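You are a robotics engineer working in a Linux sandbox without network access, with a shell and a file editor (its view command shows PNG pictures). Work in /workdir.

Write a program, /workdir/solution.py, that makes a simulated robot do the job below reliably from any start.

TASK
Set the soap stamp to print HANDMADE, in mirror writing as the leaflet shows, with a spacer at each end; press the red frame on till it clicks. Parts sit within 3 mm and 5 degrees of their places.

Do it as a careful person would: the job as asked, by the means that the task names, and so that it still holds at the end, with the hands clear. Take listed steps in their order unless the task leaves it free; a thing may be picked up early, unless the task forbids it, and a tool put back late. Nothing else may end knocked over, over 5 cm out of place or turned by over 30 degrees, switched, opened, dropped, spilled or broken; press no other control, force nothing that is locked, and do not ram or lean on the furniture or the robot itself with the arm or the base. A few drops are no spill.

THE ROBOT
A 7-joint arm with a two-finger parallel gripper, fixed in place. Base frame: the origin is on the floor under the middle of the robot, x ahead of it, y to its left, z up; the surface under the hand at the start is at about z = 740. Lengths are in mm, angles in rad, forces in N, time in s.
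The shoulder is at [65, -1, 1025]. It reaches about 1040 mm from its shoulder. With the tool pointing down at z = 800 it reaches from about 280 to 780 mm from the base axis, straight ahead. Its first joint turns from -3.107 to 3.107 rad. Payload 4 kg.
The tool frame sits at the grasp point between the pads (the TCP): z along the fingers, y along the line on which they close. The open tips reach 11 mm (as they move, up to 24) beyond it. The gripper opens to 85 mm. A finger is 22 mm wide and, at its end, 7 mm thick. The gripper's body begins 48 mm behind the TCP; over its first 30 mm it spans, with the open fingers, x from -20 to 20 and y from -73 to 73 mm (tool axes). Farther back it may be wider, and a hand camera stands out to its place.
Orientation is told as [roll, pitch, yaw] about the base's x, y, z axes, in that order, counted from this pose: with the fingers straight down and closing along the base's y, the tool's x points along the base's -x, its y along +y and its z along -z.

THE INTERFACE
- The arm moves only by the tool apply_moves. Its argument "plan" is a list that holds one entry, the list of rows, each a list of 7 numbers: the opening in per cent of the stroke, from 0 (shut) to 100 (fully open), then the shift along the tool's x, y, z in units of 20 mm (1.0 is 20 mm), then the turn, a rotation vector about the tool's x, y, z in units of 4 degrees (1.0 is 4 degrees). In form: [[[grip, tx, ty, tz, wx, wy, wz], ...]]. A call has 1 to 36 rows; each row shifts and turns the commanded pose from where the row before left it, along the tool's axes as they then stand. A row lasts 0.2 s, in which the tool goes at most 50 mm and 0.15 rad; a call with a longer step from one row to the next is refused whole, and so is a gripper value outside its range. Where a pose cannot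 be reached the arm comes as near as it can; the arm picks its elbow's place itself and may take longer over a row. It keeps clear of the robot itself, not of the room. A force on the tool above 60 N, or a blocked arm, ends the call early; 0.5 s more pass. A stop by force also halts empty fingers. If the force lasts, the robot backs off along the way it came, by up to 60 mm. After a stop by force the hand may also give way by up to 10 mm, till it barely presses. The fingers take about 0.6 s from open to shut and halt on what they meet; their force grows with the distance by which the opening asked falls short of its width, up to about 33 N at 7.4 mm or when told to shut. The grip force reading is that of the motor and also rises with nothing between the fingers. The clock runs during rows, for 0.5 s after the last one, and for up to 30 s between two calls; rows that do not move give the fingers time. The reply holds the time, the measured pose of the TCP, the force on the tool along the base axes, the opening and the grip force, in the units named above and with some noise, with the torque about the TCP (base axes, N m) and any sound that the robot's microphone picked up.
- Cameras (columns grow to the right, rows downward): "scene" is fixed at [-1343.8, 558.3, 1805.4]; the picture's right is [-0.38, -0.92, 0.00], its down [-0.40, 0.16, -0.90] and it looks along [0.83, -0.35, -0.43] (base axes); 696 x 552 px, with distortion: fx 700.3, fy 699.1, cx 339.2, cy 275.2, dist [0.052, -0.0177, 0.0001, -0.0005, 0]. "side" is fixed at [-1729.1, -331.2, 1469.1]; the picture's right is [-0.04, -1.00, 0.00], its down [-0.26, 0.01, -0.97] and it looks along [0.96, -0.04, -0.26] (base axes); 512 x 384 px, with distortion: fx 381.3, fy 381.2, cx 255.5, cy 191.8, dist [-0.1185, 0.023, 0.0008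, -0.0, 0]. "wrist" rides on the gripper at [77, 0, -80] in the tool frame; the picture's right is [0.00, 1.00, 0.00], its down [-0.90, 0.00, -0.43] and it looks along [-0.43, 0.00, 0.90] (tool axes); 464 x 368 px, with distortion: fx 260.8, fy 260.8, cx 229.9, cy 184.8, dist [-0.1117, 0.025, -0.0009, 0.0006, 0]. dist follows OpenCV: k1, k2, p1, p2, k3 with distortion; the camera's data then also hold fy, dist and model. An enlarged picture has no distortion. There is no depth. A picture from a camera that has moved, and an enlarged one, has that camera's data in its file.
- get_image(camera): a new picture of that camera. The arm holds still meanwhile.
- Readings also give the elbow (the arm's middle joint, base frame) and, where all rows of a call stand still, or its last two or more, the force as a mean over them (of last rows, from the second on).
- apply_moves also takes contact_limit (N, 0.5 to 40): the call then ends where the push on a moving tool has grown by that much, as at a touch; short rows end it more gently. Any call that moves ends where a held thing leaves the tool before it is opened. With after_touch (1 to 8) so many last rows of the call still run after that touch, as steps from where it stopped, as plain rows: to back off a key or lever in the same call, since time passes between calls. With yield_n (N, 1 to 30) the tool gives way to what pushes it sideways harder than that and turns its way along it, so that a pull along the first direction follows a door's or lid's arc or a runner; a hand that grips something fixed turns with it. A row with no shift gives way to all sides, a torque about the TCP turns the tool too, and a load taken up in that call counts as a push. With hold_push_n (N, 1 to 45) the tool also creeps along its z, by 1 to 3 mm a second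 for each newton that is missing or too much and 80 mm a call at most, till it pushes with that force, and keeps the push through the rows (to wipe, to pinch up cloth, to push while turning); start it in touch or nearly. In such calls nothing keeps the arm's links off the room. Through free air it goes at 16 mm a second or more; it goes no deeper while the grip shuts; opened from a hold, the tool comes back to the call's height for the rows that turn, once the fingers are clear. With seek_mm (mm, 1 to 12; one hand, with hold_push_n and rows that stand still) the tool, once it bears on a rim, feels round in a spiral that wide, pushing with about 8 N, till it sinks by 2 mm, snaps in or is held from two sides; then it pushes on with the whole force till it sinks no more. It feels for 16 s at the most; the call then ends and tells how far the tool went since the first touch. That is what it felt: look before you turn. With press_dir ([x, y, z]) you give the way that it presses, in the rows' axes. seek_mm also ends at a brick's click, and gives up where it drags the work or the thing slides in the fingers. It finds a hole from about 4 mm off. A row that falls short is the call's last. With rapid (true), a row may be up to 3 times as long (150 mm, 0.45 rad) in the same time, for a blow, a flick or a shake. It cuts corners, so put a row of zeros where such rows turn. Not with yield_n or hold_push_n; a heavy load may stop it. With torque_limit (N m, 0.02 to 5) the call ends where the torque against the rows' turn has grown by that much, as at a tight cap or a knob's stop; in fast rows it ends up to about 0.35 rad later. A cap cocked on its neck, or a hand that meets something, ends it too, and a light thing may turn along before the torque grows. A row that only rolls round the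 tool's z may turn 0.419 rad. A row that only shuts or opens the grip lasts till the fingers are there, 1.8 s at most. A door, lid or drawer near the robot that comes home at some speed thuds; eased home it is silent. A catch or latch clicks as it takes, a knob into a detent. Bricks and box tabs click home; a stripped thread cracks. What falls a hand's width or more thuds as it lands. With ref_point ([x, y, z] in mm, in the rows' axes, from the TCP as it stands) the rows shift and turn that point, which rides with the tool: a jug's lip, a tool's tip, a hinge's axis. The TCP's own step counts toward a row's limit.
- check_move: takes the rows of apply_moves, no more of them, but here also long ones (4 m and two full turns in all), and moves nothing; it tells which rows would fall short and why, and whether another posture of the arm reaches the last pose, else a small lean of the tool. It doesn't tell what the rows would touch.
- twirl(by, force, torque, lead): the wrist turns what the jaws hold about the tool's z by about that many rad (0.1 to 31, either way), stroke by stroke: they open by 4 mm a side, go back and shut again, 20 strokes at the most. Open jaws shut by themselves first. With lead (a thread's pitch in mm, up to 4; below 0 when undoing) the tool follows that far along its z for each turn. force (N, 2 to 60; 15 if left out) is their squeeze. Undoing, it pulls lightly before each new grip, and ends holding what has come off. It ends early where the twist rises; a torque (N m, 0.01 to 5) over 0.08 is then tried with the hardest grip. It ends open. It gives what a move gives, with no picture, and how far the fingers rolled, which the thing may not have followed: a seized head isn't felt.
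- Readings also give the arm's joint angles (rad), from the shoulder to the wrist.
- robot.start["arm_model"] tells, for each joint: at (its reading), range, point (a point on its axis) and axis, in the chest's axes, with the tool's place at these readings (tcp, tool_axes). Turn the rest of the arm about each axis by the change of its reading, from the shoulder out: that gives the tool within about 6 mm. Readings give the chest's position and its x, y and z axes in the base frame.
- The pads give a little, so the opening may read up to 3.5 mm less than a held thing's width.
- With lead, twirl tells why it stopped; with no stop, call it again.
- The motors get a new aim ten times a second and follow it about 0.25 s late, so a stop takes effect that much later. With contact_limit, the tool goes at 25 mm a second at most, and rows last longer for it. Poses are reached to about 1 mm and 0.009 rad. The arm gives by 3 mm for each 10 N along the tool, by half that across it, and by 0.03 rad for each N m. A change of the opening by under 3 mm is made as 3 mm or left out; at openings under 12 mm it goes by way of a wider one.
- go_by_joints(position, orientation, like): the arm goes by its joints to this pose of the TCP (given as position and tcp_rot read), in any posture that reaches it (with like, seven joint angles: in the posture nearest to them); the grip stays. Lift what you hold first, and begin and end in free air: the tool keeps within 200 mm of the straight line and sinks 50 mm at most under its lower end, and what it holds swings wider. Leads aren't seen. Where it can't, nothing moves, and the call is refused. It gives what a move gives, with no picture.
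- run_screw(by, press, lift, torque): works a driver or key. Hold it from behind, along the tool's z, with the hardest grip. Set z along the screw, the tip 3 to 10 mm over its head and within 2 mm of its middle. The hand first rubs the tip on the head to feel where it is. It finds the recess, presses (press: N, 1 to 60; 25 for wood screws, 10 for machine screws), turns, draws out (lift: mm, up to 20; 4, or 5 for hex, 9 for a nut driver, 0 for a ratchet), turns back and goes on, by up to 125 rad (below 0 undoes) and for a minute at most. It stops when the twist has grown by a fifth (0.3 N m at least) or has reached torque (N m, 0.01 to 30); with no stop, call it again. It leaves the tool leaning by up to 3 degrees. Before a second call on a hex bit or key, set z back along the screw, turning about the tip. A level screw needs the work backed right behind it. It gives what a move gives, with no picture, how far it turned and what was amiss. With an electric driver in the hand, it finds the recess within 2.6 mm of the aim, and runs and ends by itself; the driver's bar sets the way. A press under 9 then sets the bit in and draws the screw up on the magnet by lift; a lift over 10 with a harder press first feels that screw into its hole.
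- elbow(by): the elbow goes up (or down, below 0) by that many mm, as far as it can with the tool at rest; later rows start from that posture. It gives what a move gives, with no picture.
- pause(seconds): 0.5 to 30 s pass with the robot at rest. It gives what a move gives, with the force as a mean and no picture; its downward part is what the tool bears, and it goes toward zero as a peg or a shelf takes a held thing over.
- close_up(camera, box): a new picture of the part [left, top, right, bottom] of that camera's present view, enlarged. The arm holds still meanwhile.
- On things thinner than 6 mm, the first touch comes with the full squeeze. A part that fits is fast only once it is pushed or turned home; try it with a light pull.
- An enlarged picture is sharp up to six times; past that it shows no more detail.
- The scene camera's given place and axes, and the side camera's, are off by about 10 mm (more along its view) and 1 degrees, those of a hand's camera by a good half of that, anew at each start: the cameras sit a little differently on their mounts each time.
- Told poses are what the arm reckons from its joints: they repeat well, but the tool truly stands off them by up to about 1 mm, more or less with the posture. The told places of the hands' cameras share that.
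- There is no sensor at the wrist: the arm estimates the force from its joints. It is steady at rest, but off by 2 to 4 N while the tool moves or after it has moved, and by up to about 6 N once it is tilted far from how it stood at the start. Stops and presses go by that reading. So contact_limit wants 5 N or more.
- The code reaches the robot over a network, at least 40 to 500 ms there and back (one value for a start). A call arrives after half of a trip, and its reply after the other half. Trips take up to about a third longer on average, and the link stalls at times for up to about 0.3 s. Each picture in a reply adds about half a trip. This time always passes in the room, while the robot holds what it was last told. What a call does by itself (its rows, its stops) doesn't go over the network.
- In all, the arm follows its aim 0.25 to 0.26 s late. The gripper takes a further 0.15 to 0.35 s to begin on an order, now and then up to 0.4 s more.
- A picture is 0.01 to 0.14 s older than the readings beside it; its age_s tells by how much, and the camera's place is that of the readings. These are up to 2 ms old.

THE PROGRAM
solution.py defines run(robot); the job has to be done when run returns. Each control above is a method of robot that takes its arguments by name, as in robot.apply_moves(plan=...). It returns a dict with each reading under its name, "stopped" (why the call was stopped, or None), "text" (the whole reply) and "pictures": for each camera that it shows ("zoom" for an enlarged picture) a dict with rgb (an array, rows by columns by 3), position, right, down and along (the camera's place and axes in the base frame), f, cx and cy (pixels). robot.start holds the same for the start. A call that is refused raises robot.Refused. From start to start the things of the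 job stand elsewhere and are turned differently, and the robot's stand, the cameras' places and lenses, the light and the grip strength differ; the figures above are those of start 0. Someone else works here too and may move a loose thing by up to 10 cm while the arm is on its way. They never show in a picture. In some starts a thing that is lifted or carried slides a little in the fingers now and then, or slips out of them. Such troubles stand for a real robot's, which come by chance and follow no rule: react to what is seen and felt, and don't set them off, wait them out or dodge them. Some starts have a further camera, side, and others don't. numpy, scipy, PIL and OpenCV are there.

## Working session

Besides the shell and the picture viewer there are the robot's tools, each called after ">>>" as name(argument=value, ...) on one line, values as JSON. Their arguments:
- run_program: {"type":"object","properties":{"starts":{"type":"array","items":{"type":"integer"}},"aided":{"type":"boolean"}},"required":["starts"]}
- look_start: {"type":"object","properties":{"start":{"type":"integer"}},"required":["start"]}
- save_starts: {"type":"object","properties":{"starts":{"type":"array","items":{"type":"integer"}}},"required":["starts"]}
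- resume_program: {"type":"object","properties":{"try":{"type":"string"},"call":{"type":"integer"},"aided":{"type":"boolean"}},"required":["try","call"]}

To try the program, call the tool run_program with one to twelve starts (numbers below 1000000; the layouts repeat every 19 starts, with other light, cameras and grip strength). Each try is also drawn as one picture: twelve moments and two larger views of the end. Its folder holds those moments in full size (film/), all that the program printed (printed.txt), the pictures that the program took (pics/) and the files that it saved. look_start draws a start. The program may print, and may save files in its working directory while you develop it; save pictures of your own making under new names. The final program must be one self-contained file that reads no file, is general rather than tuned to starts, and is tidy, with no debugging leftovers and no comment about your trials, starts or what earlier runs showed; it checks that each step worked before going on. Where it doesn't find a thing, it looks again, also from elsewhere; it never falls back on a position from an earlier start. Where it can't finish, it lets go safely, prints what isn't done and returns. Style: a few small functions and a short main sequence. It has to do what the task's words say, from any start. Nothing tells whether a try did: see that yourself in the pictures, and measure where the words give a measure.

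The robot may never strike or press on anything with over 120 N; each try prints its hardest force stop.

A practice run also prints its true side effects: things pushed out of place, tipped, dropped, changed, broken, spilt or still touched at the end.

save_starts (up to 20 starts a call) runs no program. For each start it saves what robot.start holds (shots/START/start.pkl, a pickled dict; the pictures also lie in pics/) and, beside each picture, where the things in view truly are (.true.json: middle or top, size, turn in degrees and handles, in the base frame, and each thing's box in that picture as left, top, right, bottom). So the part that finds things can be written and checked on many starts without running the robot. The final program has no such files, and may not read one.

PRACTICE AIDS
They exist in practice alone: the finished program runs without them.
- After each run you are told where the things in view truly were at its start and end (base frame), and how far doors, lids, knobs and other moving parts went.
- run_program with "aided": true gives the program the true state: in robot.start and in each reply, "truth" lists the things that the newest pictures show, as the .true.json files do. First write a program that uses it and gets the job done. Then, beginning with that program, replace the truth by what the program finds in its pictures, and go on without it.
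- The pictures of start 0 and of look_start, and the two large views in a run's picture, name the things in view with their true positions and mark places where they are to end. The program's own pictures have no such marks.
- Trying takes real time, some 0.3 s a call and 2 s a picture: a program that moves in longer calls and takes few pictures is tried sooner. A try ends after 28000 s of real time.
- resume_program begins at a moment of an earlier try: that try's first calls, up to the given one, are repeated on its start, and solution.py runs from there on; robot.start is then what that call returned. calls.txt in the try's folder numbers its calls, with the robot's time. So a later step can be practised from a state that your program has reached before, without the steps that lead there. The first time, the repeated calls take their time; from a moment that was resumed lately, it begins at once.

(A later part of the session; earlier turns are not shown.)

>>> run_program(starts=[0,2,3,4,5,6,7,8,9,10,11,12], aided=true)

```text
start 0: the program ran to its end; ended at 64 s after 47 calls; force stops 0; side effects: none; picture: runs/005_start0/film.png
truly, at the start (base frame, mm): steel stamp block middle [389.0, 411.0, 755.0], turned 54.0 degrees; letter e block middle [568.0, 228.0, 756.0], turned -34.0 degrees; letter d block middle [538.0, 183.0, 756.0], turned -34.0 degrees; letter a block middle [608.0, 136.0, 756.0], turned -34.0 degrees; letter m block middle [499.0, 274.0, 756.0], turned -34.0 degrees; letter d block middle [638.0, 181.0, 756.0], turned -34.0 degrees; letter n block middle [469.0, 230.0, 756.0], turned -34.0 degrees; letter a block middle [603.0, 204.0, 756.0], turned -34.0 degrees; letter h block middle [573.0, 159.0, 756.0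], turned -34.0 degrees; blank spacer middle [167.0, 492.0, 755.0], turned -50.0 degrees; blank spacer middle [206.0, 446.0, 755.0], turned -50.0 degrees; red keeper frame middle [228.0, 505.0, 749.0], turned -50.0 degrees; frame tray middle [209.0, 489.0, 745.0], turned -50.0 degrees; washcloth middle [41.0, 702.0, 761.0], its own corners [[114.0, 695.0, 743.0], [9.0, 676.0, 743.0], [-89.0, 733.0, 749.0], [127.0, 793.0, 745.0]], 40% lying open
truly, at the end (base frame, mm): steel stamp block middle [389.0, 411.0, 755.0], turned 54.0 degrees; letter e block middle [568.0, 228.0, 756.0], turned -34.0 degrees; letter d block middle [538.0, 183.0, 756.0], turned -34.0 degrees; letter a block middle [608.0, 136.0, 756.0], turned -34.0 degrees; letter m block middle [499.0, 274.0, 756.0], turned -34.0 degrees; letter d block middle [638.0, 181.0, 756.0], turned -34.0 degrees; letter n block middle [469.0, 230.0, 756.0], turned -34.0 degrees; letter a block middle [603.0, 204.0, 756.0], turned -34.0 degrees; letter h block middle [573.0, 159.0, 756.0], turned -34.0 degrees; blank spacer middle [167.0, 492.0, 755.0], turned -50.0 degrees; blank spacer middle [206.0, 446.0, 755.0], turned -50.0 degrees; red keeper frame middle [228.0, 505.0, 749.0], turned -50.0 degrees; type tray middle [553.0, 205.0, 745.0], turned -34.0 degrees; letter t block middle [503.0, 206.0, 756.0], turned -34.0 degrees; letter l block middle [534.0, 251.0, 756.0], turned -34.0 degrees; wing nut middle [750.0, 114.0, 758.0], turned -135.0 degrees
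 [1.091, 0.471, 0.281, 1.578, -0.141, 1.115, 1.585]
go [373.5 426.5 891.7] err [-0.5  0.  -1.2] [-0.24  0.08  0.37] F [-0.4, -0.1, 1.1] w 85.2 0.1 None 22.6 [1.098, 0.665, 0.276, 1.443, -0.194, 1.063, 1.58]
go [361.9 438.1 857.4] err [-0.6 -0.1 -0. ] [-0.2   0.03  0.14] F [0.0, 1.8, 0.1] w 85.2 0.1 None 24.8 [1.353, 0.794, 0.405, 1.391, 0.005, 1.082, 1.307]
go [390.2 415.5 855.6] err [-0.  -0.  -0.3] [-0.25  0.18  0.21] F [-1.3, 2.1, 1.7] w 85.2 0.1 None 28.1 [1.192, 0.747, 0.513, 1.48, -0.398, 1.026, 0.728]
go [426.3 448.3 882.3] err [-0.4  0.1 -1.1] [-0.12 -0.04  0.44] F [1.1, -0.4, 1.2] w 85.2 0.2 None 30.6 [1.091, 1.026, 0.627, 0.846, -0.492, 1.642, 0.162]
go [368.6 405.5 862.8] err [-0.8 -0.1 -0.7] [-0.15  0.14  0.3 ] F [-1.3, 0.2, 0.3] w 85.2 0.0 None 33.1 [1.625, 0.693, 0.899, 1.836, -0.585, 0.654, -0.216]
go [395.4 404.6 864.6] err [ 0.1  0.1 -0.6] [-0.2   0.2  -0.01] F [-1.4, 1.7, 0.8] w 85.2 0.1 None 36.3 [1.429, 0.883, 1.04, 1.504, -0.789, 1.218, -1.051]
go [377.1 422.9 892.5] err [-0.7 -0.1 -0.2] [-0.25 -0.4   0.42] F [0.7, 1.2, 2.1] w 85.2 0.0 None 38.2 [1.665, 0.969, 1.187, 1.403, -0.595, 1.267, -1.312]
go [330.6 349.3 950. ] err [-0.1 -0.4  0.1] [0.08 0.08 0.41] F [-0.1, 0.5, 2.3] w 85.2 0.0 None 42.2 [1.44, 0.478, 0.784, 1.689, -0.37, 1.129, 0.243]
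go [330.6 349.3 950. ] err [ 0.5 -0.  -0.5] [-0.   -0.    0.31] F [0.3, 1.0, -0.1] w 85.2 0.0 None 46.1 [1.183, 0.417, 0.391, 1.679, -0.176, 1.079, 1.621]
go [330.6 349.3 980. ] err [ 0.5 -0.2 -0.4] [-0.12  0.32  0.23] F [-0.6, 1.5, 0.4] w 85.2 0.0 None 49.6 [1.302, 0.199, 0.251, 1.957, 0.316, 0.714, 2.22]
go [330.6 349.3 850. ] err [ 0.2 -0.8 -0.1] [-0.36 -0.2   0.19] F [0.7, 1.4, 1.5] w 0.0 26.5 None 53.4 [1.143, 0.564, 0.337, 1.817, -0.237, 0.803, 1.67]
go [166.7 492.3 837.5] err [-0.9 -0.5 -0.8] [-0.43  0.16  0.32] F [0.2, 0.1, 0.9] w 85.2 0.1 None 56.0 [1.573, 0.7, 0.349, 1.602, -0.286, 0.897, 1.155]
go [216.7 518.5 867.7] err [-0.3 -0.9 -1.3] [-0.28  0.06  0.21] F [0.0, -1.2, 1.6] w 85.2 0.1 None 57.8 [1.471, 0.726, 0.346, 1.426, -0.264, 1.038, 1.201]
go [564.1 230.6 847.6] err [ 0.6  0.2 -0.7] [-0.16 -0.03  0.2 ] F [1.0, 2.2, 1.7] w 85.2 0.1 None 61.7 [0.572, 0.771, 0.262, 1.391, -0.213, 1.007, 2.283]
go [569.1 161.6 847.6] err [0.6 0.3 0. ] [-0.06 -0.1   0.14] F [-0.4, 0.6, 1.6] w 85.2 0.0 None 63.6 [0.464, 0.73, 0.271, 1.477, -0.218, 0.963, 2.416]
[{'name': 'leaflet', 'centre': [558.0, 587.0, 873.0], 'size': [420.0, 193.0, 265.0], 'yaw': -38.0, 'tilt': 0, 'foot_top_z': [740.0, 1005.0]}]

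start 2: the program ran to its end; ended at 72 s after 47 calls; force stops 0; side effects: none; picture: runs/005_start2/film.png
truly, at the start (base frame, mm): steel stamp block middle [486.0, 402.0, 755.0], turned 48.0 degrees; letter e block middle [660.0, 253.0, 756.0], turned -45.0 degrees; letter d block middle [622.0, 215.0, 756.0], turned -45.0 degrees; letter a block middle [682.0, 156.0, 756.0], turned -45.0 degrees; letter m block middle [601.0, 313.0, 756.0], turned -45.0 degrees; letter d block middle [720.0, 194.0, 756.0], turned -45.0 degrees; letter n block middle [563.0, 274.0, 756.0], turned -45.0 degrees; letter a block middle [690.0, 223.0, 756.0], turned -45.0 degrees; letter h block middle [652.0, 185.0, 756.0], turned -45.0 degrees; blank spacer middle [257.0, 534.0, 755.0], turned -50.0 degrees; blank spacer middle [295.0, 487.0, 755.0], turned -50.0 degrees; red keeper frame middle [318.0, 546.0, 749.0], turned -50.0 degrees; frame tray middle [299.0, 530.0, 745.0], turned -50.0 degrees; letter t block middle [593.0, 245.0, 756.0], turned -45.0 degrees; letter l block middle [631.0, 283.0, 756.0], turned -45.0 degrees; type tray middle [641.0, 234.0, 745.0], turned -45.0 degrees
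truly, at the end (base frame, mm): steel stamp block middle [486.0, 402.0, 755.0], turned 48.0 degrees; letter e block middle [660.0, 253.0, 756.0], turned -45.0 degrees; letter d block middle [622.0, 215.0, 756.0], turned -45.0 degrees; letter a block middle [682.0, 156.0, 756.0], turned -45.0 degrees; letter m block middle [601.0, 313.0, 756.0], turned -45.0 degrees; letter d block middle [720.0, 194.0, 756.0], turned -45.0 degrees; letter n block middle [563.0, 274.0, 756.0], turned -45.0 degrees; letter a block middle [690.0, 223.0, 756.0], turned -45.0 degrees; letter h block middle [652.0, 185.0, 756.0], turned -45.0 degrees; blank spacer middle [257.0, 534.0, 755.0], turned -50.0 degrees; blank spacer middle [295.0, 487.0, 755.0], turned -50.0 degrees; red keeper frame middle [318.0, 546.0, 749.0], turned -50.0 degrees; type tray middle [641.0, 234.0, 745.0], turned -45.0 degrees; letter t block middle [593.0, 245.0, 756.0], turned -45.0 degrees; letter l block middle [631.0, 283.0, 756.0], turned -45.0 degrees; wing nut middle [856.0, 149.0, 758.0], turned -135.0 degrees
.0 None 23.8 [0.848, 0.581, 0.15, 1.375, -0.091, 1.194, 1.665]
go [470.5 417.5 891.7] err [-0.4 -0.1 -0.4] [-0.08  0.08  0.02] F [3.0, 0.9, -1.4] w 85.0 0.0 None 25.5 [0.857, 0.78, 0.131, 1.194, -0.099, 1.175, 1.63]
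go [458.9 429.1 857.4] err [ 0.4 -0.1  0.6] [ 0.08 -0.08  0.06] F [1.6, -1.6, 0.4] w 85.0 0.0 None 27.8 [1.122, 0.866, 0.304, 1.208, 0.075, 1.131, 1.407]
go [487.2 406.5 855.6] err [ 0.6 -0.2  0.3] [ 0.05 -0.25 -0.02] F [0.6, -0.1, 0.3] w 85.0 0.1 None 31.3 [0.958, 0.845, 0.401, 1.232, -0.328, 1.122, 0.77]
go [510.6 427.2 882.3] err [-0.2  0.1 -0.2] [-0.2   0.04  0.21] F [0.6, -0.3, -1.0] w 85.0 0.1 None 34.0 [0.862, 1.157, 0.483, 0.483, -0.401, 1.799, 0.15]
go [465.6 396.5 862.8] err [-0.1 -0.  -0.3] [-0.12  0.03  0.3 ] F [3.2, -1.1, 0.3] w 85.0 0.1 None 37.0 [1.297, 0.719, 0.705, 1.658, -0.478, 0.675, -0.176]
go [492.4 395.6 864.6] err [ 0.5 -0.7  0.3] [-0.2   0.04  0.33] F [-0.2, -0.3, -1.0] w 85.0 0.1 None 40.5 [1.147, 0.934, 0.876, 1.243, -0.7, 1.272, -1.063]
go [474.1 413.9 892.5] err [0.6 0.2 0. ] [0.04 0.12 0.09] F [1.7, 1.3, 1.7] w 85.0 0.1 None 42.8 [1.384, 0.981, 1.026, 1.196, -0.517, 1.281, -1.29]
go [413.1 341.7 950. ] err [ 0.2 -0.3  0. ] [-0.16 -0.    0.18] F [2.4, -0.8, 0.9] w 85.0 0.1 None 47.1 [1.133, 0.552, 0.588, 1.508, -0.318, 1.18, 0.298]
go [413.1 341.7 950. ] err [ 1.  -0.9  0.4] [0.16 0.16 0.08] F [1.1, 0.3, 0.7] w 85.0 0.1 None 51.4 [0.873, 0.511, 0.173, 1.497, -0.096, 1.141, 1.677]
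go [413.1 341.7 980. ] err [-0.2  0.4  0.1] [-0.01 -0.13  0.37] F [1.6, -1.0, 0.5] w 85.0 0.1 None 55.0 [0.899, 0.279, 0.005, 1.84, 0.314, 0.698, 2.395]
go [413.1 341.7 850. ] err [0.4 0.3 0.2] [-0.16 -0.    0.14] F [0.0, -1.1, 1.0] w 0.0 27.7 None 59.1 [0.883, 0.642, 0.182, 1.632, -0.14, 0.881, 1.71]
go [256.7 534.3 837.5] err [-0.4 -0.5 -0.7] [-0.09 -0.07  0.32] F [0.0, -1.2, 0.1] w 85.0 0.2 None 62.4 [1.323, 0.81, 0.197, 1.337, -0.166, 1.012, 1.176]
go [306.7 559.5 867.7] err [ 0.3 -0.7 -0.7] [-0.09 -0.07  0.21] F [1.3, 0.5, 1.3] w 85.0 0.0 None 64.5 [1.241, 0.869, 0.19, 1.101, -0.155, 1.185, 1.215]
go [656.7 256.3 847.6] err [ 1.3  0.6 -0.1] [ 0.08 -0.08  0.19] F [1.9, 0.2, 0.4] w 85.0 0.1 None 68.7 [0.469, 0.99, 0.173, 0.904, -0.152, 1.257, 2.033]
go [648.7 188.3 847.6] err [1.  0.5 0.5] [ 0.08 -0.08  0.19] F [1.2, 0.2, 0.1] w 85.0 0.2 None 70.8 [0.375, 0.906, 0.154, 1.086, -0.133, 1.157, 2.133]
[{'name': 'leaflet', 'centre': [634.0, 643.0, 873.0], 'size': [420.0, 193.0, 265.0], 'yaw': -31.0, 'tilt': 0, 'foot_top_z': [740.0, 1005.0]}]

start 3: the program ran to its end; ended at 62 s after 47 calls; force stops 0; side effects: none; picture: runs/005_start3/film.png
truly, at the start (base frame, mm): steel stamp block middle [515.0, 426.0, 755.0], turned 120.0 degrees; letter e block middle [674.0, 251.0, 756.0], turned -45.0 degrees; letter d block middle [636.0, 212.0, 756.0], turned -45.0 degrees; letter a block middle [696.0, 153.0, 756.0], turned -45.0 degrees; letter m block middle [615.0, 310.0, 756.0], turned -45.0 degrees; letter d block middle [734.0, 191.0, 756.0], turned -45.0 degrees; letter n block middle [577.0, 272.0, 756.0], turned -45.0 degrees; letter a block middle [704.0, 221.0, 756.0], turned -45.0 degrees; letter h block middle [666.0, 183.0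, 756.0], turned -45.0 degrees; blank spacer middle [230.0, 560.0, 755.0], turned -44.0 degrees; blank spacer middle [273.0, 518.0, 755.0], turned -44.0 degrees; red keeper frame middle [290.0, 579.0, 749.0], turned -44.0 degrees; letter t block middle [607.0, 242.0, 756.0], turned -45.0 degrees; letter l block middle [645.0, 280.0, 756.0], turned -45.0 degrees; type tray middle [655.0, 231.0, 745.0], turned -45.0 degrees
truly, at the end (base frame, mm): steel stamp block middle [515.0, 426.0, 755.0], turned 120.0 degrees; letter e block middle [674.0, 251.0, 756.0], turned -45.0 degrees; letter d block middle [636.0, 212.0, 756.0], turned -45.0 degrees; letter a block middle [696.0, 153.0, 756.0], turned -45.0 degrees; letter m block middle [615.0, 310.0, 756.0], turned -45.0 degrees; letter d block middle [734.0, 191.0, 756.0], turned -45.0 degrees; letter n block middle [577.0, 272.0, 756.0], turned -45.0 degrees; letter a block middle [704.0, 221.0, 756.0], turned -45.0 degrees; letter h block middle [666.0, 183.0, 756.0], turned -45.0 degrees; blank spacer middle [230.0, 560.0, 755.0], turned -44.0 degrees; blank spacer middle [273.0, 518.0, 755.0], turned -44.0 degrees; red keeper frame middle [290.0, 579.0, 749.0], turned -44.0 degrees; type tray middle [655.0, 231.0, 745.0], turned -45.0 degrees; letter t block middle [607.0, 242.0, 756.0], turned -45.0 degrees; letter l block middle [645.0, 280.0, 756.0], turned -45.0 degrees; wing nut middle [856.0, 149.0, 758.0], turned -135.0 degrees
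1.1] w 85.1 0.1 None 20.3 [0.773, 0.661, 0.028, 1.223, -0.017, 1.26, 1.607]
go [499.5 441.5 891.7] err [-0.4  0.  -0.1] [-0.16  0.08 -0.09] F [0.2, -0.4, 1.5] w 85.1 0.1 None 21.9 [0.796, 0.878, 0.023, 0.993, -0.016, 1.276, 1.578]
go [487.9 453.1 857.4] err [-0.5  0.6  0.5] [0.04 0.04 0.08] F [1.1, -1.7, 2.4] w 85.1 0.0 None 23.9 [1.026, 0.942, 0.162, 1.016, 0.173, 1.234, 1.37]
go [516.2 430.5 855.6] err [0.1 0.4 0.4] [-0.2  -0.07  0.09] F [-0.9, -0.9, 1.5] w 85.1 0.2 None 27.0 [0.862, 0.925, 0.248, 1.026, -0.206, 1.215, 0.672]
go [512.3 425.4 882.3] err [-0.   0.6  0.8] [-0.04  0.04  0.07] F [-0.7, 0.0, 1.7] w 85.1 0.2 None 29.2 [0.826, 1.15, 0.337, 0.476, -0.279, 1.787, 0.115]
go [494.6 420.5 862.8] err [0.5 0.3 1. ] [0.21 0.06 0.06] F [1.5, -0.8, 1.1] w 85.1 0.1 None 31.7 [1.173, 0.75, 0.559, 1.511, -0.342, 0.716, -0.3]
go [521.4 419.6 864.6] err [0.1 0.4 0.2] [-0.04 -0.2  -0.01] F [1.5, -1.9, 2.3] w 85.1 0.0 None 34.9 [1.042, 0.972, 0.733, 1.054, -0.604, 1.309, -1.183]
go [503.1 437.9 892.5] err [0.1 0.3 0.3] [0.12 0.12 0.1 ] F [-0.2, -1.5, -1.9] w 85.1 0.1 None 36.7 [1.26, 1.005, 0.876, 1.005, -0.422, 1.337, -1.386]
go [437.8 362.1 950. ] err [ 0.1 -0.2  0.4] [ 0.12 -0.12  0.18] F [0.6, -0.8, -0.2] w 85.1 0.0 None 40.6 [1.0, 0.593, 0.405, 1.384, -0.239, 1.208, 0.216]
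go [437.8 362.1 950. ] err [-0.1  0.6  0.8] [0.16 0.   0.02] F [0.2, -1.1, -0.3] w 85.1 0.0 None 44.4 [0.784, 0.579, 0.038, 1.37, -0.024, 1.19, 1.613]
go [437.8 362.1 980. ] err [0.2 0.5 0.3] [-0.08 -0.09  0.07] F [1.5, -3.8, 0.5] w 85.1 0.0 None 47.7 [0.78, 0.353, -0.133, 1.738, 0.377, 0.74, 2.354]
go [437.8 362.1 850. ] err [-0.1  0.1  0.5] [-0.2   0.04  0.08] F [0.3, -1.4, 0.9] w 0.0 28.7 None 51.3 [0.782, 0.7, 0.035, 1.506, -0.026, 0.939, 1.616]
go [229.7 560.3 837.5] err [-0.8 -0.5  0.2] [-0.33  0.07  0.23] F [-0.7, -3.7, 1.2] w 85.1 0.1 None 54.4 [1.292, 0.843, 0.03, 1.253, -0.024, 1.052, 1.119]
go [277.3 591.2 867.7] err [ 0.3 -0.7 -0.1] [-0.25  0.16  0.23] F [0.9, -0.5, -0.3] w 85.1 0.1 None 56.0 [1.227, 0.916, 0.024, 0.99, -0.021, 1.241, 1.173]
go [670.7 254.3 847.6] err [0.  0.3 0.7] [-0.12  0.12  0.37] F [0.7, -1.6, 1.1] w 85.1 0.2 None 60.0 [0.403, 1.026, 0.03, 0.819, -0.024, 1.302, 1.981]
go [662.7 186.3 847.6] err [0.1 0.7 0.9] [-0.12  0.12  0.37] F [1.1, -2.2, 1.4] w 85.1 0.1 None 61.8 [0.304, 0.939, 0.012, 1.007, -0.01, 1.199, 2.07]
[{'name': 'leaflet', 'centre': [702.0, 609.0, 873.0], 'size': [420.0, 193.0, 265.0], 'yaw': -47.0, 'tilt': 0, 'foot_top_z': [740.0, 1005.0]}]

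start 4: the program ran to its end; ended at 52 s after 47 calls; force stops 0; side effects: none; picture: runs/005_start4/film.png
truly, at the start (base frame, mm): steel stamp block middle [441.0, 374.0, 755.0], turned -125.0 degrees; letter e block middle [621.0, 130.0, 756.0], turned -54.0 degrees; letter d block middle [577.0, 98.0, 756.0], turned -54.0 degrees; letter a block middle [626.0, 30.0, 756.0], turned -54.0 degrees; letter m block middle [572.0, 198.0, 756.0], turned -54.0 degrees; letter d block middle [670.0, 61.0, 756.0], turned -54.0 degrees; letter n block middle [528.0, 167.0, 756.0], turned -54.0 degrees; letter a block middle [645.0, 95.0, 756.0], turned -54.0 degrees; letter h block middle [601.0, 64.0, 756.0], turned -54.0 degrees; blank spacer middle [211.0, 477.0, 755.0], turned -35.0 degrees; blank spacer middle [260.0, 442.0, 755.0], turned -35.0 degrees; red keeper frame middle [267.0, 504.0, 749.0], turned -35.0 degrees; letter t block middle [553.0, 132.0, 756.0], turned -54.0 degrees; letter l block middle [597.0, 164.0, 756.0], turned -54.0 degrees; frame tray middle [253.0, 484.0, 745.0], turned -35.0 degrees; type tray middle [599.0, 114.0, 745.0], turned -54.0 degrees
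truly, at the end (base frame, mm): steel stamp block middle [441.0, 374.0, 755.0], turned -125.0 degrees; letter e block middle [621.0, 130.0, 756.0], turned -54.0 degrees; letter d block middle [577.0, 98.0, 756.0], turned -54.0 degrees; letter a block middle [626.0, 30.0, 756.0], turned -54.0 degrees; letter m block middle [572.0, 198.0, 756.0], turned -54.0 degrees; letter d block middle [670.0, 61.0, 756.0], turned -54.0 degrees; letter n block middle [528.0, 167.0, 756.0], turned -54.0 degrees; letter a block middle [645.0, 95.0, 756.0], turned -54.0 degrees; letter h block middle [601.0, 64.0, 756.0], turned -54.0 degrees; blank spacer middle [211.0, 477.0, 755.0], turned -35.0 degrees; blank spacer middle [260.0, 442.0, 755.0], turned -35.0 degrees; red keeper frame middle [267.0, 504.0, 749.0], turned -35.0 degrees; type tray middle [599.0, 114.0, 745.0], turned -54.0 degrees; letter t block middle [553.0, 132.0, 756.0], turned -54.0 degrees; letter l block middle [597.0, 164.0, 756.0], turned -54.0 degrees; wing nut middle [821.0, 43.0, 758.0], turned -135.0 degrees
.1 None 16.9 [0.792, 0.478, 0.023, 1.55, -0.017, 1.114, 1.593]
go [425.5 389.5 891.7] err [-0.3 -0.1  0. ] [0.   0.   0.08] F [0.8, -1.1, 0.2] w 85.0 0.0 None 18.2 [0.824, 0.665, 0.016, 1.419, -0.01, 1.058, 1.552]
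go [413.9 401.1 857.4] err [ 0.1 -0.   0.7] [-0.08 -0.08 -0.21] F [1.2, -1.1, 1.1] w 85.0 0.1 None 19.7 [1.108, 0.757, 0.166, 1.415, 0.211, 1.045, 1.258]
go [442.2 378.5 855.6] err [-0.4 -0.3  0.8] [-0.03 -0.11 -0.02] F [0.3, -0.9, 1.1] w 85.0 0.0 None 22.3 [0.941, 0.724, 0.281, 1.456, -0.222, 0.991, 0.703]
go [478.3 411.3 882.3] err [-0.2 -0.7  0.5] [-0.12 -0.04  0.21] F [-0.5, 1.0, 0.9] w 85.0 0.1 None 24.2 [0.908, 1.018, 0.394, 0.789, -0.297, 1.63, 0.161]
go [420.6 368.5 862.8] err [-0.2 -0.6  0.5] [0.06 0.19 0.14] F [0.9, -0.9, 0.5] w 85.0 0.1 None 26.3 [1.323, 0.606, 0.632, 1.836, -0.358, 0.562, -0.279]
go [447.4 367.6 864.6] err [-0.4  0.4  0.5] [-0.08  0.08  0.1 ] F [1.4, -1.1, 1.4] w 85.0 0.2 None 28.9 [1.208, 0.812, 0.819, 1.471, -0.625, 1.134, -1.061]
go [429.1 385.9 892.5] err [0.1 0.1 0.9] [-0.17 -0.32  0.14] F [-0.2, -1.4, 0.3] w 85.0 0.1 None 30.4 [1.485, 0.867, 0.984, 1.419, -0.422, 1.154, -1.33]
go [374.8 317.9 950. ] err [-0.2 -0.2  1.3] [-0.    0.16  0.18] F [1.7, -1.0, 1.1] w 85.0 0.1 None 33.8 [1.152, 0.443, 0.531, 1.662, -0.248, 1.105, 0.236]
go [374.8 317.9 950. ] err [-0.1  0.   1.1] [-0.12 -0.04 -0.09] F [0.0, -0.4, 1.9] w 85.0 0.1 None 37.3 [0.904, 0.417, 0.164, 1.651, -0.073, 1.08, 1.637]
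go [374.8 317.9 980. ] err [0.2 0.1 0.8] [ 0.04 -0.11  0.28] F [0.7, -0.2, 1.2] w 85.0 0.0 None 40.1 [0.913, 0.188, -0.026, 1.962, 0.356, 0.681, 2.314]
go [374.8 317.9 850. ] err [0.5 0.1 0.7] [-0.   -0.    0.19] F [-0.1, -1.6, 1.8] w 0.0 27.2 None 43.4 [0.88, 0.56, 0.136, 1.792, -0.101, 0.796, 1.667]
go [210.7 477.2 837.5] err [-0.5 -0.2 -0. ] [-0.16 -0.03  0.11] F [1.5, -0.4, -0.3] w 85.0 0.0 None 45.5 [1.318, 0.675, 0.086, 1.613, -0.07, 0.86, 1.33]
go [252.6 514.1 867.7] err [-0.7 -0.3  0.8] [-0.03  0.16  0.11] F [-0.5, 0.5, 1.1] w 85.0 0.0 None 46.7 [1.255, 0.724, 0.08, 1.388, -0.063, 1.033, 1.37]
go [618.2 133.8 847.6] err [ 0.5 -0.1  0.8] [0.19 0.14 0.2 ] F [0.5, 0.2, 0.9] w 85.0 0.0 None 50.4 [0.316, 0.805, 0.161, 1.299, -0.138, 1.049, 2.066]
go [598.2  67.8 847.6] err [-0.  -0.2  1.6] [0.09 0.07 0.08] F [1.2, 0.0, 0.1] w 85.0 0.0 None 51.7 [0.223, 0.74, 0.176, 1.436, -0.143, 0.979, 2.189]
[{'name': 'leaflet', 'centre': [617.0, 553.0, 873.0], 'size': [420.0, 193.0, 265.0], 'yaw': -41.0, 'tilt': 0, 'foot_top_z': [740.0, 1005.0]}]

start 5: the program ran to its end; ended at 60 s after 47 calls; force stops 0; side effects: none; picture: runs/005_start5/film.png
truly, at the start (base frame, mm): steel stamp block middle [540.0, 348.0, 755.0], turned -34.0 degrees; letter e block middle [701.0, 143.0, 756.0], turned -48.0 degrees; letter d block middle [661.0, 106.0, 756.0], turned -48.0 degrees; letter a block middle [717.0, 44.0, 756.0], turned -48.0 degrees; letter m block middle [644.0, 205.0, 756.0], turned -48.0 degrees; letter d block middle [757.0, 81.0, 756.0], turned -48.0 degrees; letter n block middle [604.0, 168.0, 756.0], turned -48.0 degrees; letter a block middle [729.0, 112.0, 756.0], turned -48.0 degrees; letter h block middle [689.0, 75.0, 756.0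], turned -48.0 degrees; blank spacer middle [308.0, 465.0, 755.0], turned -24.0 degrees; blank spacer middle [362.0, 441.0, 755.0], turned -24.0 degrees; red keeper frame middle [357.0, 503.0, 749.0], turned -24.0 degrees; letter t block middle [632.0, 137.0, 756.0], turned -48.0 degrees; type tray middle [681.0, 124.0, 745.0], turned -48.0 degrees; letter l block middle [672.0, 174.0, 756.0], turned -48.0 degrees
truly, at the end (base frame, mm): steel stamp block middle [540.0, 348.0, 755.0], turned -34.0 degrees; letter e block middle [701.0, 143.0, 756.0], turned -48.0 degrees; letter d block middle [661.0, 106.0, 756.0], turned -48.0 degrees; letter a block middle [717.0, 44.0, 756.0], turned -48.0 degrees; letter m block middle [644.0, 205.0, 756.0], turned -48.0 degrees; letter d block middle [757.0, 81.0, 756.0], turned -48.0 degrees; letter n block middle [604.0, 168.0, 756.0], turned -48.0 degrees; letter a block middle [729.0, 112.0, 756.0], turned -48.0 degrees; letter h block middle [689.0, 75.0, 756.0], turned -48.0 degrees; blank spacer middle [308.0, 465.0, 755.0], turned -24.0 degrees; blank spacer middle [362.0, 441.0, 755.0], turned -24.0 degrees; red keeper frame middle [357.0, 503.0, 749.0], turned -24.0 degrees; type tray middle [681.0, 124.0, 745.0], turned -48.0 degrees; letter t block middle [632.0, 137.0, 756.0], turned -48.0 degrees; letter l block middle [672.0, 174.0, 756.0], turned -48.0 degrees; wing nut middle [892.0, 43.0, 758.0], turned -135.0 degrees
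.1 None 20.2 [0.101, 0.862, -1.129, 1.316, 0.768, 1.424, 1.169]
go [524.5 363.5 891.7] err [-0.3 -0.1  0.4] [-0.16 -0.    0.08] F [0.2, 0.0, -0.2] w 85.3 0.1 None 21.8 [0.244, 1.014, -1.037, 1.145, 0.836, 1.398, 1.194]
go [512.9 375.1 857.4] err [-0.6 -0.   0.8] [-0.08  0.08 -0.13] F [0.0, 2.2, 0.4] w 85.3 0.1 None 23.6 [0.464, 1.005, -0.86, 1.22, 1.007, 1.396, 0.969]
go [541.2 352.5 855.6] err [-0.1 -0.2  0.3] [-0.08  0.14  0.09] F [-0.5, 1.9, 0.5] w 85.3 0.0 None 26.6 [0.269, 1.0, -0.841, 1.161, 0.716, 1.267, 0.243]
go [558.8 371.1 882.3] err [ 0.2 -0.1  0.8] [0.08 0.08 0.27] F [0.7, 0.7, 0.4] w 85.3 0.1 None 28.7 [0.534, 1.203, -0.661, 0.457, 0.604, 1.819, -0.019]
go [519.6 342.5 862.8] err [ 0.3 -0.2  0.2] [-0.   0.   0.1] F [-1.0, 2.0, -1.1] w 85.3 0.0 None 31.2 [0.391, 0.703, -0.51, 1.627, 0.728, 0.73, -1.007]
go [546.4 341.6 864.6] err [-0.1  0.1  0.6] [-0.   -0.16 -0.01] F [0.2, 1.3, 0.8] w 85.3 0.1 None 34.2 [0.445, 0.86, -0.349, 1.176, 0.288, 1.15, -1.583]
go [528.1 359.9 892.5] err [ 0.1 -0.5  1.3] [ 0.16 -0.15  0.4 ] F [0.2, 1.1, 0.3] w 85.3 0.2 None 36.0 [0.696, 0.805, -0.223, 1.208, 0.496, 1.204, -1.831]
go [459.  295.8 950. ] err [ 0.5 -0.3  1.1] [0.12 0.12 0.18] F [-0.2, 1.0, -0.6] w 85.3 0.1 None 39.7 [0.185, 0.651, -0.778, 1.449, 0.464, 1.232, -0.225]
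go [459.  295.8 950. ] err [0.1 0.1 0.7] [-0.12 -0.04  0.31] F [0.5, 0.7, 0.7] w 85.3 0.1 None 43.5 [0.042, 0.813, -1.164, 1.443, 0.75, 1.374, 1.126]
go [459.  295.8 980. ] err [-0.1  0.2  1. ] [0.   0.   0.11] F [-1.2, 2.1, -1.3] w 85.3 0.1 None 46.6 [-0.141, 0.723, -1.443, 1.815, 1.145, 1.164, 1.859]
go [459.  295.8 850. ] err [0.1 0.  0.8] [-0.04  0.28  0.14] F [-0.1, 1.3, 0.5] w 0.0 26.0 None 50.2 [0.059, 0.939, -1.079, 1.581, 0.876, 1.175, 1.026]
go [307.6 465.2 837.5] err [-0.7  0.2  0.3] [-0.1   0.05  0.11] F [0.4, 0.8, 1.0] w 85.3 0.1 None 52.7 [0.539, 1.021, -1.096, 1.48, 0.935, 1.225, 0.956]
go [340.9 510.2 867.7] err [-0.4 -1.   0.7] [-0.16  0.2  -0.01] F [-1.1, 0.9, -1.2] w 85.3 0.1 None 54.2 [0.614, 1.054, -1.087, 1.211, 0.902, 1.367, 1.101]
go [697.9 146.5 847.6] err [0.6 0.  1. ] [-0.09 -0.08  0.1 ] F [-0.3, 0.9, 0.0] w 85.3 0.1 None 58.1 [-0.079, 1.187, -1.03, 0.845, 0.93, 1.463, 1.682]
go [685.9  78.5 847.6] err [0.6 0.3 1.9] [-0.13 -0.12  0.1 ] F [-0.3, 1.0, 1.3] w 85.3 0.1 None 59.7 [-0.236, 1.152, -1.058, 0.99, 0.937, 1.419, 1.714]
[{'name': 'leaflet', 'centre': [730.0, 515.0, 873.0], 'size': [420.0, 193.0, 265.0], 'yaw': -43.0, 'tilt': 0, 'foot_top_z': [740.0, 1005.0]}]

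start 6: the program ran to its end; ended at 54 s after 47 calls; force stops 0; side effects: none; picture: runs/005_start6/film.png
truly, at the start (base frame, mm): steel stamp block middle [438.0, 405.0, 755.0], turned 64.0 degrees; letter e block middle [589.0, 256.0, 756.0], turned -37.0 degrees; letter d block middle [556.0, 213.0, 756.0], turned -37.0 degrees; letter a block middle [623.0, 162.0, 756.0], turned -37.0 degrees; letter m block middle [522.0, 307.0, 756.0], turned -37.0 degrees; letter d block middle [656.0, 205.0, 756.0], turned -37.0 degrees; letter n block middle [490.0, 264.0, 756.0], turned -37.0 degrees; letter a block middle [623.0, 230.0, 756.0], turned -37.0 degrees; letter h block middle [590.0, 187.0, 756.0], turned -37.0 degrees; blank spacer middle [196.0, 551.0, 755.0], turned -62.0 degrees; blank spacer middle [224.0, 498.0, 755.0], turned -62.0 degrees; red keeper frame middle [258.0, 551.0, 749.0], turned -62.0 degrees; frame tray middle [236.0, 539.0, 745.0], turned -62.0 degrees
truly, at the end (base frame, mm): steel stamp block middle [438.0, 405.0, 755.0], turned 64.0 degrees; letter e block middle [589.0, 256.0, 756.0], turned -37.0 degrees; letter d block middle [556.0, 213.0, 756.0], turned -37.0 degrees; letter a block middle [623.0, 162.0, 756.0], turned -37.0 degrees; letter m block middle [522.0, 307.0, 756.0], turned -37.0 degrees; letter d block middle [656.0, 205.0, 756.0], turned -37.0 degrees; letter n block middle [490.0, 264.0, 756.0], turned -37.0 degrees; letter a block middle [623.0, 230.0, 756.0], turned -37.0 degrees; letter h block middle [590.0, 187.0, 756.0], turned -37.0 degrees; blank spacer middle [196.0, 551.0, 755.0], turned -62.0 degrees; blank spacer middle [224.0, 498.0, 755.0], turned -62.0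 degrees; red keeper frame middle [258.0, 551.0, 749.0], turned -62.0 degrees; type tray middle [573.0, 234.0, 745.0], turned -37.0 degrees; letter t block middle [523.0, 238.0, 756.0], turned -37.0 degrees; letter l block middle [556.0, 281.0, 756.0], turned -37.0 degrees; wing nut middle [786.0, 149.0, 758.0], turned -135.0 degrees
1 None 18.1 [1.098, 0.534, 0.436, 1.496, -0.237, 1.164, 1.737]
go [422.5 420.5 891.7] err [ 0.4 -0.1  0.7] [0.12 0.04 0.08] F [1.1, -0.3, -1.1] w 85.1 0.1 None 19.5 [1.066, 0.726, 0.387, 1.339, -0.283, 1.129, 1.71]
go [410.9 432.1 857.4] err [ 0.1 -0.   1. ] [ 0.    0.16 -0.13] F [1.2, 0.2, -1.1] w 85.1 0.0 None 21.0 [1.325, 0.848, 0.543, 1.319, -0.115, 1.103, 1.473]
go [439.2 409.5 855.6] err [ 0.9 -0.6  1. ] [ 0.    0.   -0.02] F [1.0, 1.6, -0.3] w 85.1 0.1 None 23.7 [1.155, 0.82, 0.632, 1.375, -0.503, 1.108, 0.855]
go [475.3 442.3 882.3] err [ 0.4 -0.8  0.5] [ 0.04 -0.28 -0.18] F [1.8, 0.5, 0.4] w 85.1 0.0 None 25.7 [1.0, 1.117, 0.717, 0.649, -0.583, 1.752, 0.195]
go [417.6 399.5 862.8] err [-0.1 -0.5  1. ] [ 0.26  0.07 -0.04] F [1.8, 0.9, -0.7] w 85.1 0.0 None 27.9 [1.538, 0.752, 0.962, 1.766, -0.709, 0.717, -0.044]
go [444.4 398.6 864.6] err [ 0.6 -0.3  1.1] [-0.    0.16  0.1 ] F [1.1, -0.5, -0.4] w 85.1 0.1 None 30.6 [1.335, 0.96, 1.105, 1.391, -0.86, 1.311, -0.974]
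go [426.1 416.9 892.5] err [ 0.7 -0.5  1.2] [-0.04  0.12 -0.04] F [1.0, 1.4, -0.8] w 85.1 0.0 None 32.1 [1.557, 1.031, 1.251, 1.314, -0.682, 1.328, -1.213]
go [372.3 344.2 950. ] err [ 1.1 -0.2  1. ] [0.08 0.08 0.07] F [1.3, 1.3, -0.6] w 85.1 0.0 None 35.6 [1.379, 0.553, 0.864, 1.607, -0.447, 1.189, 0.368]
go [372.3 344.2 950. ] err [ 1.2 -0.4  0.8] [ 0.   -0.32  0.14] F [1.0, 1.6, 0.2] w 85.1 0.0 None 39.2 [1.129, 0.471, 0.445, 1.6, -0.216, 1.117, 1.726]
go [372.3 344.2 980. ] err [ 0.4 -0.4  1.4] [0.2  0.07 0.2 ] F [1.5, 0.4, -1.0] w 85.1 0.0 None 42.1 [1.223, 0.23, 0.295, 1.913, 0.239, 0.686, 2.386]
go [372.3 344.2 850. ] err [ 0.3 -0.2  0.7] [-0.24 -0.08  0.02] F [1.9, 1.9, 0.0] w 0.0 26.0 None 45.4 [1.098, 0.611, 0.401, 1.737, -0.295, 0.855, 1.791]
go [195.8 551.4 837.5] err [-0.  -0.8  0.9] [0.   0.   0.01] F [0.5, 0.3, -0.6] w 85.1 0.0 None 47.9 [1.576, 0.831, 0.468, 1.351, -0.393, 1.051, 1.016]
go [249.7 566.5 867.7] err [ 0.8 -0.5  0.6] [0.   0.   0.01] F [2.0, 1.8, -0.4] w 85.1 0.0 None 49.2 [1.478, 0.862, 0.49, 1.18, -0.394, 1.192, 1.07]
go [585.2 258.8 847.6] err [ 0.8 -0.9  0.6] [0.14 0.18 0.1 ] F [0.6, 0.6, -1.4] w 85.1 0.1 None 52.6 [0.627, 0.843, 0.346, 1.251, -0.291, 1.098, 2.243]
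go [586.2 189.8 847.6] err [ 0.1 -0.6  0.9] [ 0.19  0.07 -0.01] F [2.3, 0.5, 0.4] w 85.1 0.1 None 53.9 [0.536, 0.787, 0.358, 1.372, -0.297, 1.037, 2.374]
[{'name': 'leaflet', 'centre': [585.0, 634.0, 873.0], 'size': [420.0, 193.0, 265.0], 'yaw': -57.0, 'tilt': 0, 'foot_top_z': [740.0, 1005.0]}]

start 7: the program ran to its end; ended at 62 s after 47 calls; force stops 0; side effects: none; picture: runs/005_start7/film.png
truly, at the start (base frame, mm): steel stamp block middle [468.0, 321.0, 755.0], turned 38.0 degrees; letter e block middle [658.0, 174.0, 756.0], turned -53.0 degrees; letter d block middle [615.0, 141.0, 756.0], turned -53.0 degrees; letter a block middle [666.0, 75.0, 756.0], turned -53.0 degrees; letter m block middle [607.0, 241.0, 756.0], turned -53.0 degrees; letter d block middle [709.0, 108.0, 756.0], turned -53.0 degrees; letter n block middle [564.0, 208.0, 756.0], turned -53.0 degrees; letter a block middle [684.0, 141.0, 756.0], turned -53.0 degrees; letter h block middle [641.0, 108.0, 756.0], turned -53.0 degrees; blank spacer middle [303.0, 484.0, 755.0], turned -36.0 degrees; blank spacer middle [351.0, 448.0, 755.0], turned -36.0 degrees; red keeper frame middle [359.0, 511.0, 749.0], turned -36.0 degrees; frame tray middle [345.0, 490.0, 745.0], turned -36.0 degrees
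truly, at the end (base frame, mm): steel stamp block middle [468.0, 321.0, 755.0], turned 38.0 degrees; letter e block middle [658.0, 174.0, 756.0], turned -53.0 degrees; letter d block middle [615.0, 141.0, 756.0], turned -53.0 degrees; letter a block middle [666.0, 75.0, 756.0], turned -53.0 degrees; letter m block middle [607.0, 241.0, 756.0], turned -53.0 degrees; letter d block middle [709.0, 108.0, 756.0], turned -53.0 degrees; letter n block middle [564.0, 208.0, 756.0], turned -53.0 degrees; letter a block middle [684.0, 141.0, 756.0], turned -53.0 degrees; letter h block middle [641.0, 108.0, 756.0], turned -53.0 degrees; blank spacer middle [303.0, 484.0, 755.0], turned -36.0 degrees; blank spacer middle [351.0, 448.0, 755.0], turned -36.0 degrees; red keeper frame middle [359.0, 511.0, 749.0], turned -36.0 degrees; type tray middle [637.0, 158.0, 745.0], turned -53.0 degrees; letter t block middle [590.0, 175.0, 756.0], turned -53.0 degrees; letter l block middle [633.0, 208.0, 756.0], turned -53.0 degrees; wing nut middle [856.0, 78.0, 758.0], turned -135.0 degrees
.279, 1.602, -0.138, 1.103, 1.808]
go [452.5 336.5 891.7] err [ 0.6  0.4 -0.9] [ 0.    0.16 -0.09] F [-1.5, 1.2, -0.2] w 85.2 0.1 None 22.2 [0.869, 0.641, 0.272, 1.491, -0.188, 1.038, 1.801]
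go [440.9 348.1 857.4] err [ 0.2 -0.2 -0.7] [ 0.24  0.   -0.16] F [0.1, 0.9, -0.1] w 85.2 0.1 None 24.0 [1.164, 0.724, 0.419, 1.543, 0.03, 0.934, 1.496]
go [469.2 325.5 855.6] err [ 1.   0.1 -0.6] [ 0.11 -0.03 -0.2 ] F [-2.0, 1.7, -1.0] w 85.2 0.1 None 27.2 [0.981, 0.731, 0.532, 1.52, -0.417, 1.002, 0.972]
go [505.3 358.3 882.3] err [ 0.3 -0.  -0.7] [-0.12 -0.12  0.17] F [-0.4, 0.2, -0.2] w 85.2 0.1 None 29.4 [0.922, 1.005, 0.639, 0.899, -0.449, 1.604, 0.354]
go [447.6 315.5 862.8] err [ 0.5 -0.1 -0.8] [ 0.19 -0.07  0.04] F [-1.0, 1.4, 0.0] w 85.2 0.1 None 31.9 [1.33, 0.625, 0.833, 1.916, -0.651, 0.571, 0.113]
go [474.4 314.6 864.6] err [ 0.5 -0.1 -0.5] [ 0.16 -0.16  0.1 ] F [-1.1, -0.1, 0.3] w 85.2 0.0 None 35.0 [1.208, 0.869, 1.04, 1.534, -0.787, 1.197, -0.812]
go [456.1 332.9 892.5] err [-0.1 -0.1 -0.7] [ 0.23 -0.15 -0.04] F [-1.1, -0.8, -0.8] w 85.2 0.1 None 36.9 [1.503, 0.932, 1.227, 1.534, -0.632, 1.154, -1.045]
go [397.8 272.8 950. ] err [ 0.6  0.4 -0.4] [ 0.12 -0.12  0.18] F [-0.8, 1.7, 0.5] w 85.2 0.0 None 40.8 [1.22, 0.464, 0.792, 1.714, -0.365, 1.114, 0.471]
go [397.8 272.8 950. ] err [ 0.6  0.2 -0.7] [ 0.2  -0.2   0.08] F [0.2, 0.3, 0.9] w 85.2 0.0 None 44.6 [0.967, 0.401, 0.41, 1.709, -0.18, 1.063, 1.857]
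go [397.8 272.8 980. ] err [ 0.1  0.1 -0.5] [-0.06 -0.14  0.18] F [-2.4, -0.3, -1.6] w 85.2 0.1 None 47.9 [0.981, 0.145, 0.209, 2.025, 0.232, 0.62, 2.548]
go [397.8 272.8 850. ] err [ 1.2  0.3 -0.6] [-0.2  -0.04  0.14] F [-1.1, 0.4, 0.2] w 0.0 31.1 None 51.6 [0.92, 0.555, 0.349, 1.841, -0.25, 0.789, 1.916]
go [302.7 484.2 837.5] err [ 0.2 -0.2 -1.3] [-0.04 -0.25  0.3 ] F [-1.6, -0.9, 0.6] w 85.2 0.1 None 54.1 [1.288, 0.764, 0.319, 1.461, -0.264, 0.958, 1.616]
go [344.8 521.3 867.7] err [ 0.6 -0.6 -1.5] [ 0.03 -0.16  0.19] F [-0.9, 0.5, -0.2] w 85.2 0.0 None 55.8 [1.222, 0.834, 0.314, 1.196, -0.251, 1.147, 1.614]
go [655.2 177.8 847.6] err [ 0.9  0.7 -0.6] [-0.07  0.09  0.29] F [-1.0, 0.2, -0.3] w 85.2 0.0 None 59.7 [0.449, 0.929, 0.363, 1.072, -0.312, 1.192, 2.117]
go [638.2 111.8 847.6] err [ 1.1  1.  -0.2] [ 0.07 -0.09 -0.11] F [0.1, 0.1, 0.4] w 85.2 0.1 None 61.4 [0.363, 0.852, 0.346, 1.236, -0.29, 1.101, 2.218]
[{'name': 'leaflet', 'centre': [704.0, 519.0, 873.0], 'size': [420.0, 193.0, 265.0], 'yaw': -32.0, 'tilt': 0, 'foot_top_z': [740.0, 1005.0]}]

start 8: the program ran to its end; ended at 67 s after 47 calls; force stops 0; side effects: none; picture: runs/005_start8/film.png
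truly, at the start (base frame, mm): steel stamp block middle [455.0, 543.0, 755.0], turned -166.0 degrees; letter e block middle [623.0, 343.0, 756.0], turned -51.0 degrees; letter d block middle [581.0, 308.0, 756.0], turned -51.0 degrees; letter a block middle [634.0, 243.0, 756.0], turned -51.0 degrees; letter m block middle [570.0, 408.0, 756.0], turned -51.0 degrees; letter d block middle [676.0, 278.0, 756.0], turned -51.0 degrees; letter n block middle [528.0, 374.0, 756.0], turned -51.0 degrees; letter a block middle [649.0, 310.0, 756.0], turned -51.0 degrees; letter h block middle [607.0, 276.0, 756.0], turned -51.0 degrees; blank spacer middle [248.0, 663.0, 755.0], turned -30.0 degrees; blank spacer middle [300.0, 632.0, 755.0], turned -30.0 degrees; red keeper frame middle [302.0, 695.0, 749.0], turned -30.0 degrees; frame tray middle [289.0, 673.0, 745.0], turned -30.0 degrees; letter t block middle [554.0, 341.0, 756.0], turned -51.0 degrees
truly, at the end (base frame, mm): steel stamp block middle [455.0, 543.0, 755.0], turned -166.0 degrees; letter e block middle [623.0, 343.0, 756.0], turned -51.0 degrees; letter d block middle [581.0, 308.0, 756.0], turned -51.0 degrees; letter a block middle [634.0, 243.0, 756.0], turned -51.0 degrees; letter m block middle [570.0, 408.0, 756.0], turned -51.0 degrees; letter d block middle [676.0, 278.0, 756.0], turned -51.0 degrees; letter n block middle [528.0, 374.0, 756.0], turned -51.0 degrees; letter a block middle [649.0, 310.0, 756.0], turned -51.0 degrees; letter h block middle [607.0, 276.0, 756.0], turned -51.0 degrees; blank spacer middle [248.0, 663.0, 755.0], turned -30.0 degrees; blank spacer middle [300.0, 632.0, 755.0], turned -30.0 degrees; red keeper frame middle [302.0, 695.0, 749.0], turned -30.0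 degrees; type tray middle [602.0, 326.0, 745.0], turned -51.0 degrees; letter t block middle [554.0, 341.0, 756.0], turned -51.0 degrees; letter l block middle [596.0, 375.0, 756.0], turned -51.0 degrees; wing nut middle [821.0, 255.0, 758.0], turned -135.0 degrees
, 1.025, -0.176, 1.361, 1.513]
go [439.5 558.5 891.7] err [-0.9  0.   0.1] [0.08 0.08 0.02] F [0.9, -1.7, 0.8] w 85.2 0.0 None 24.1 [1.037, 1.038, 0.225, 0.656, -0.195, 1.461, 1.457]
go [427.9 570.1 857.4] err [-0.7  0.1  0.3] [-0.08  0.08 -0.24] F [0.9, -0.9, 1.1] w 85.2 0.0 None 26.2 [1.196, 1.192, 0.353, 0.476, -0.038, 1.578, 1.307]
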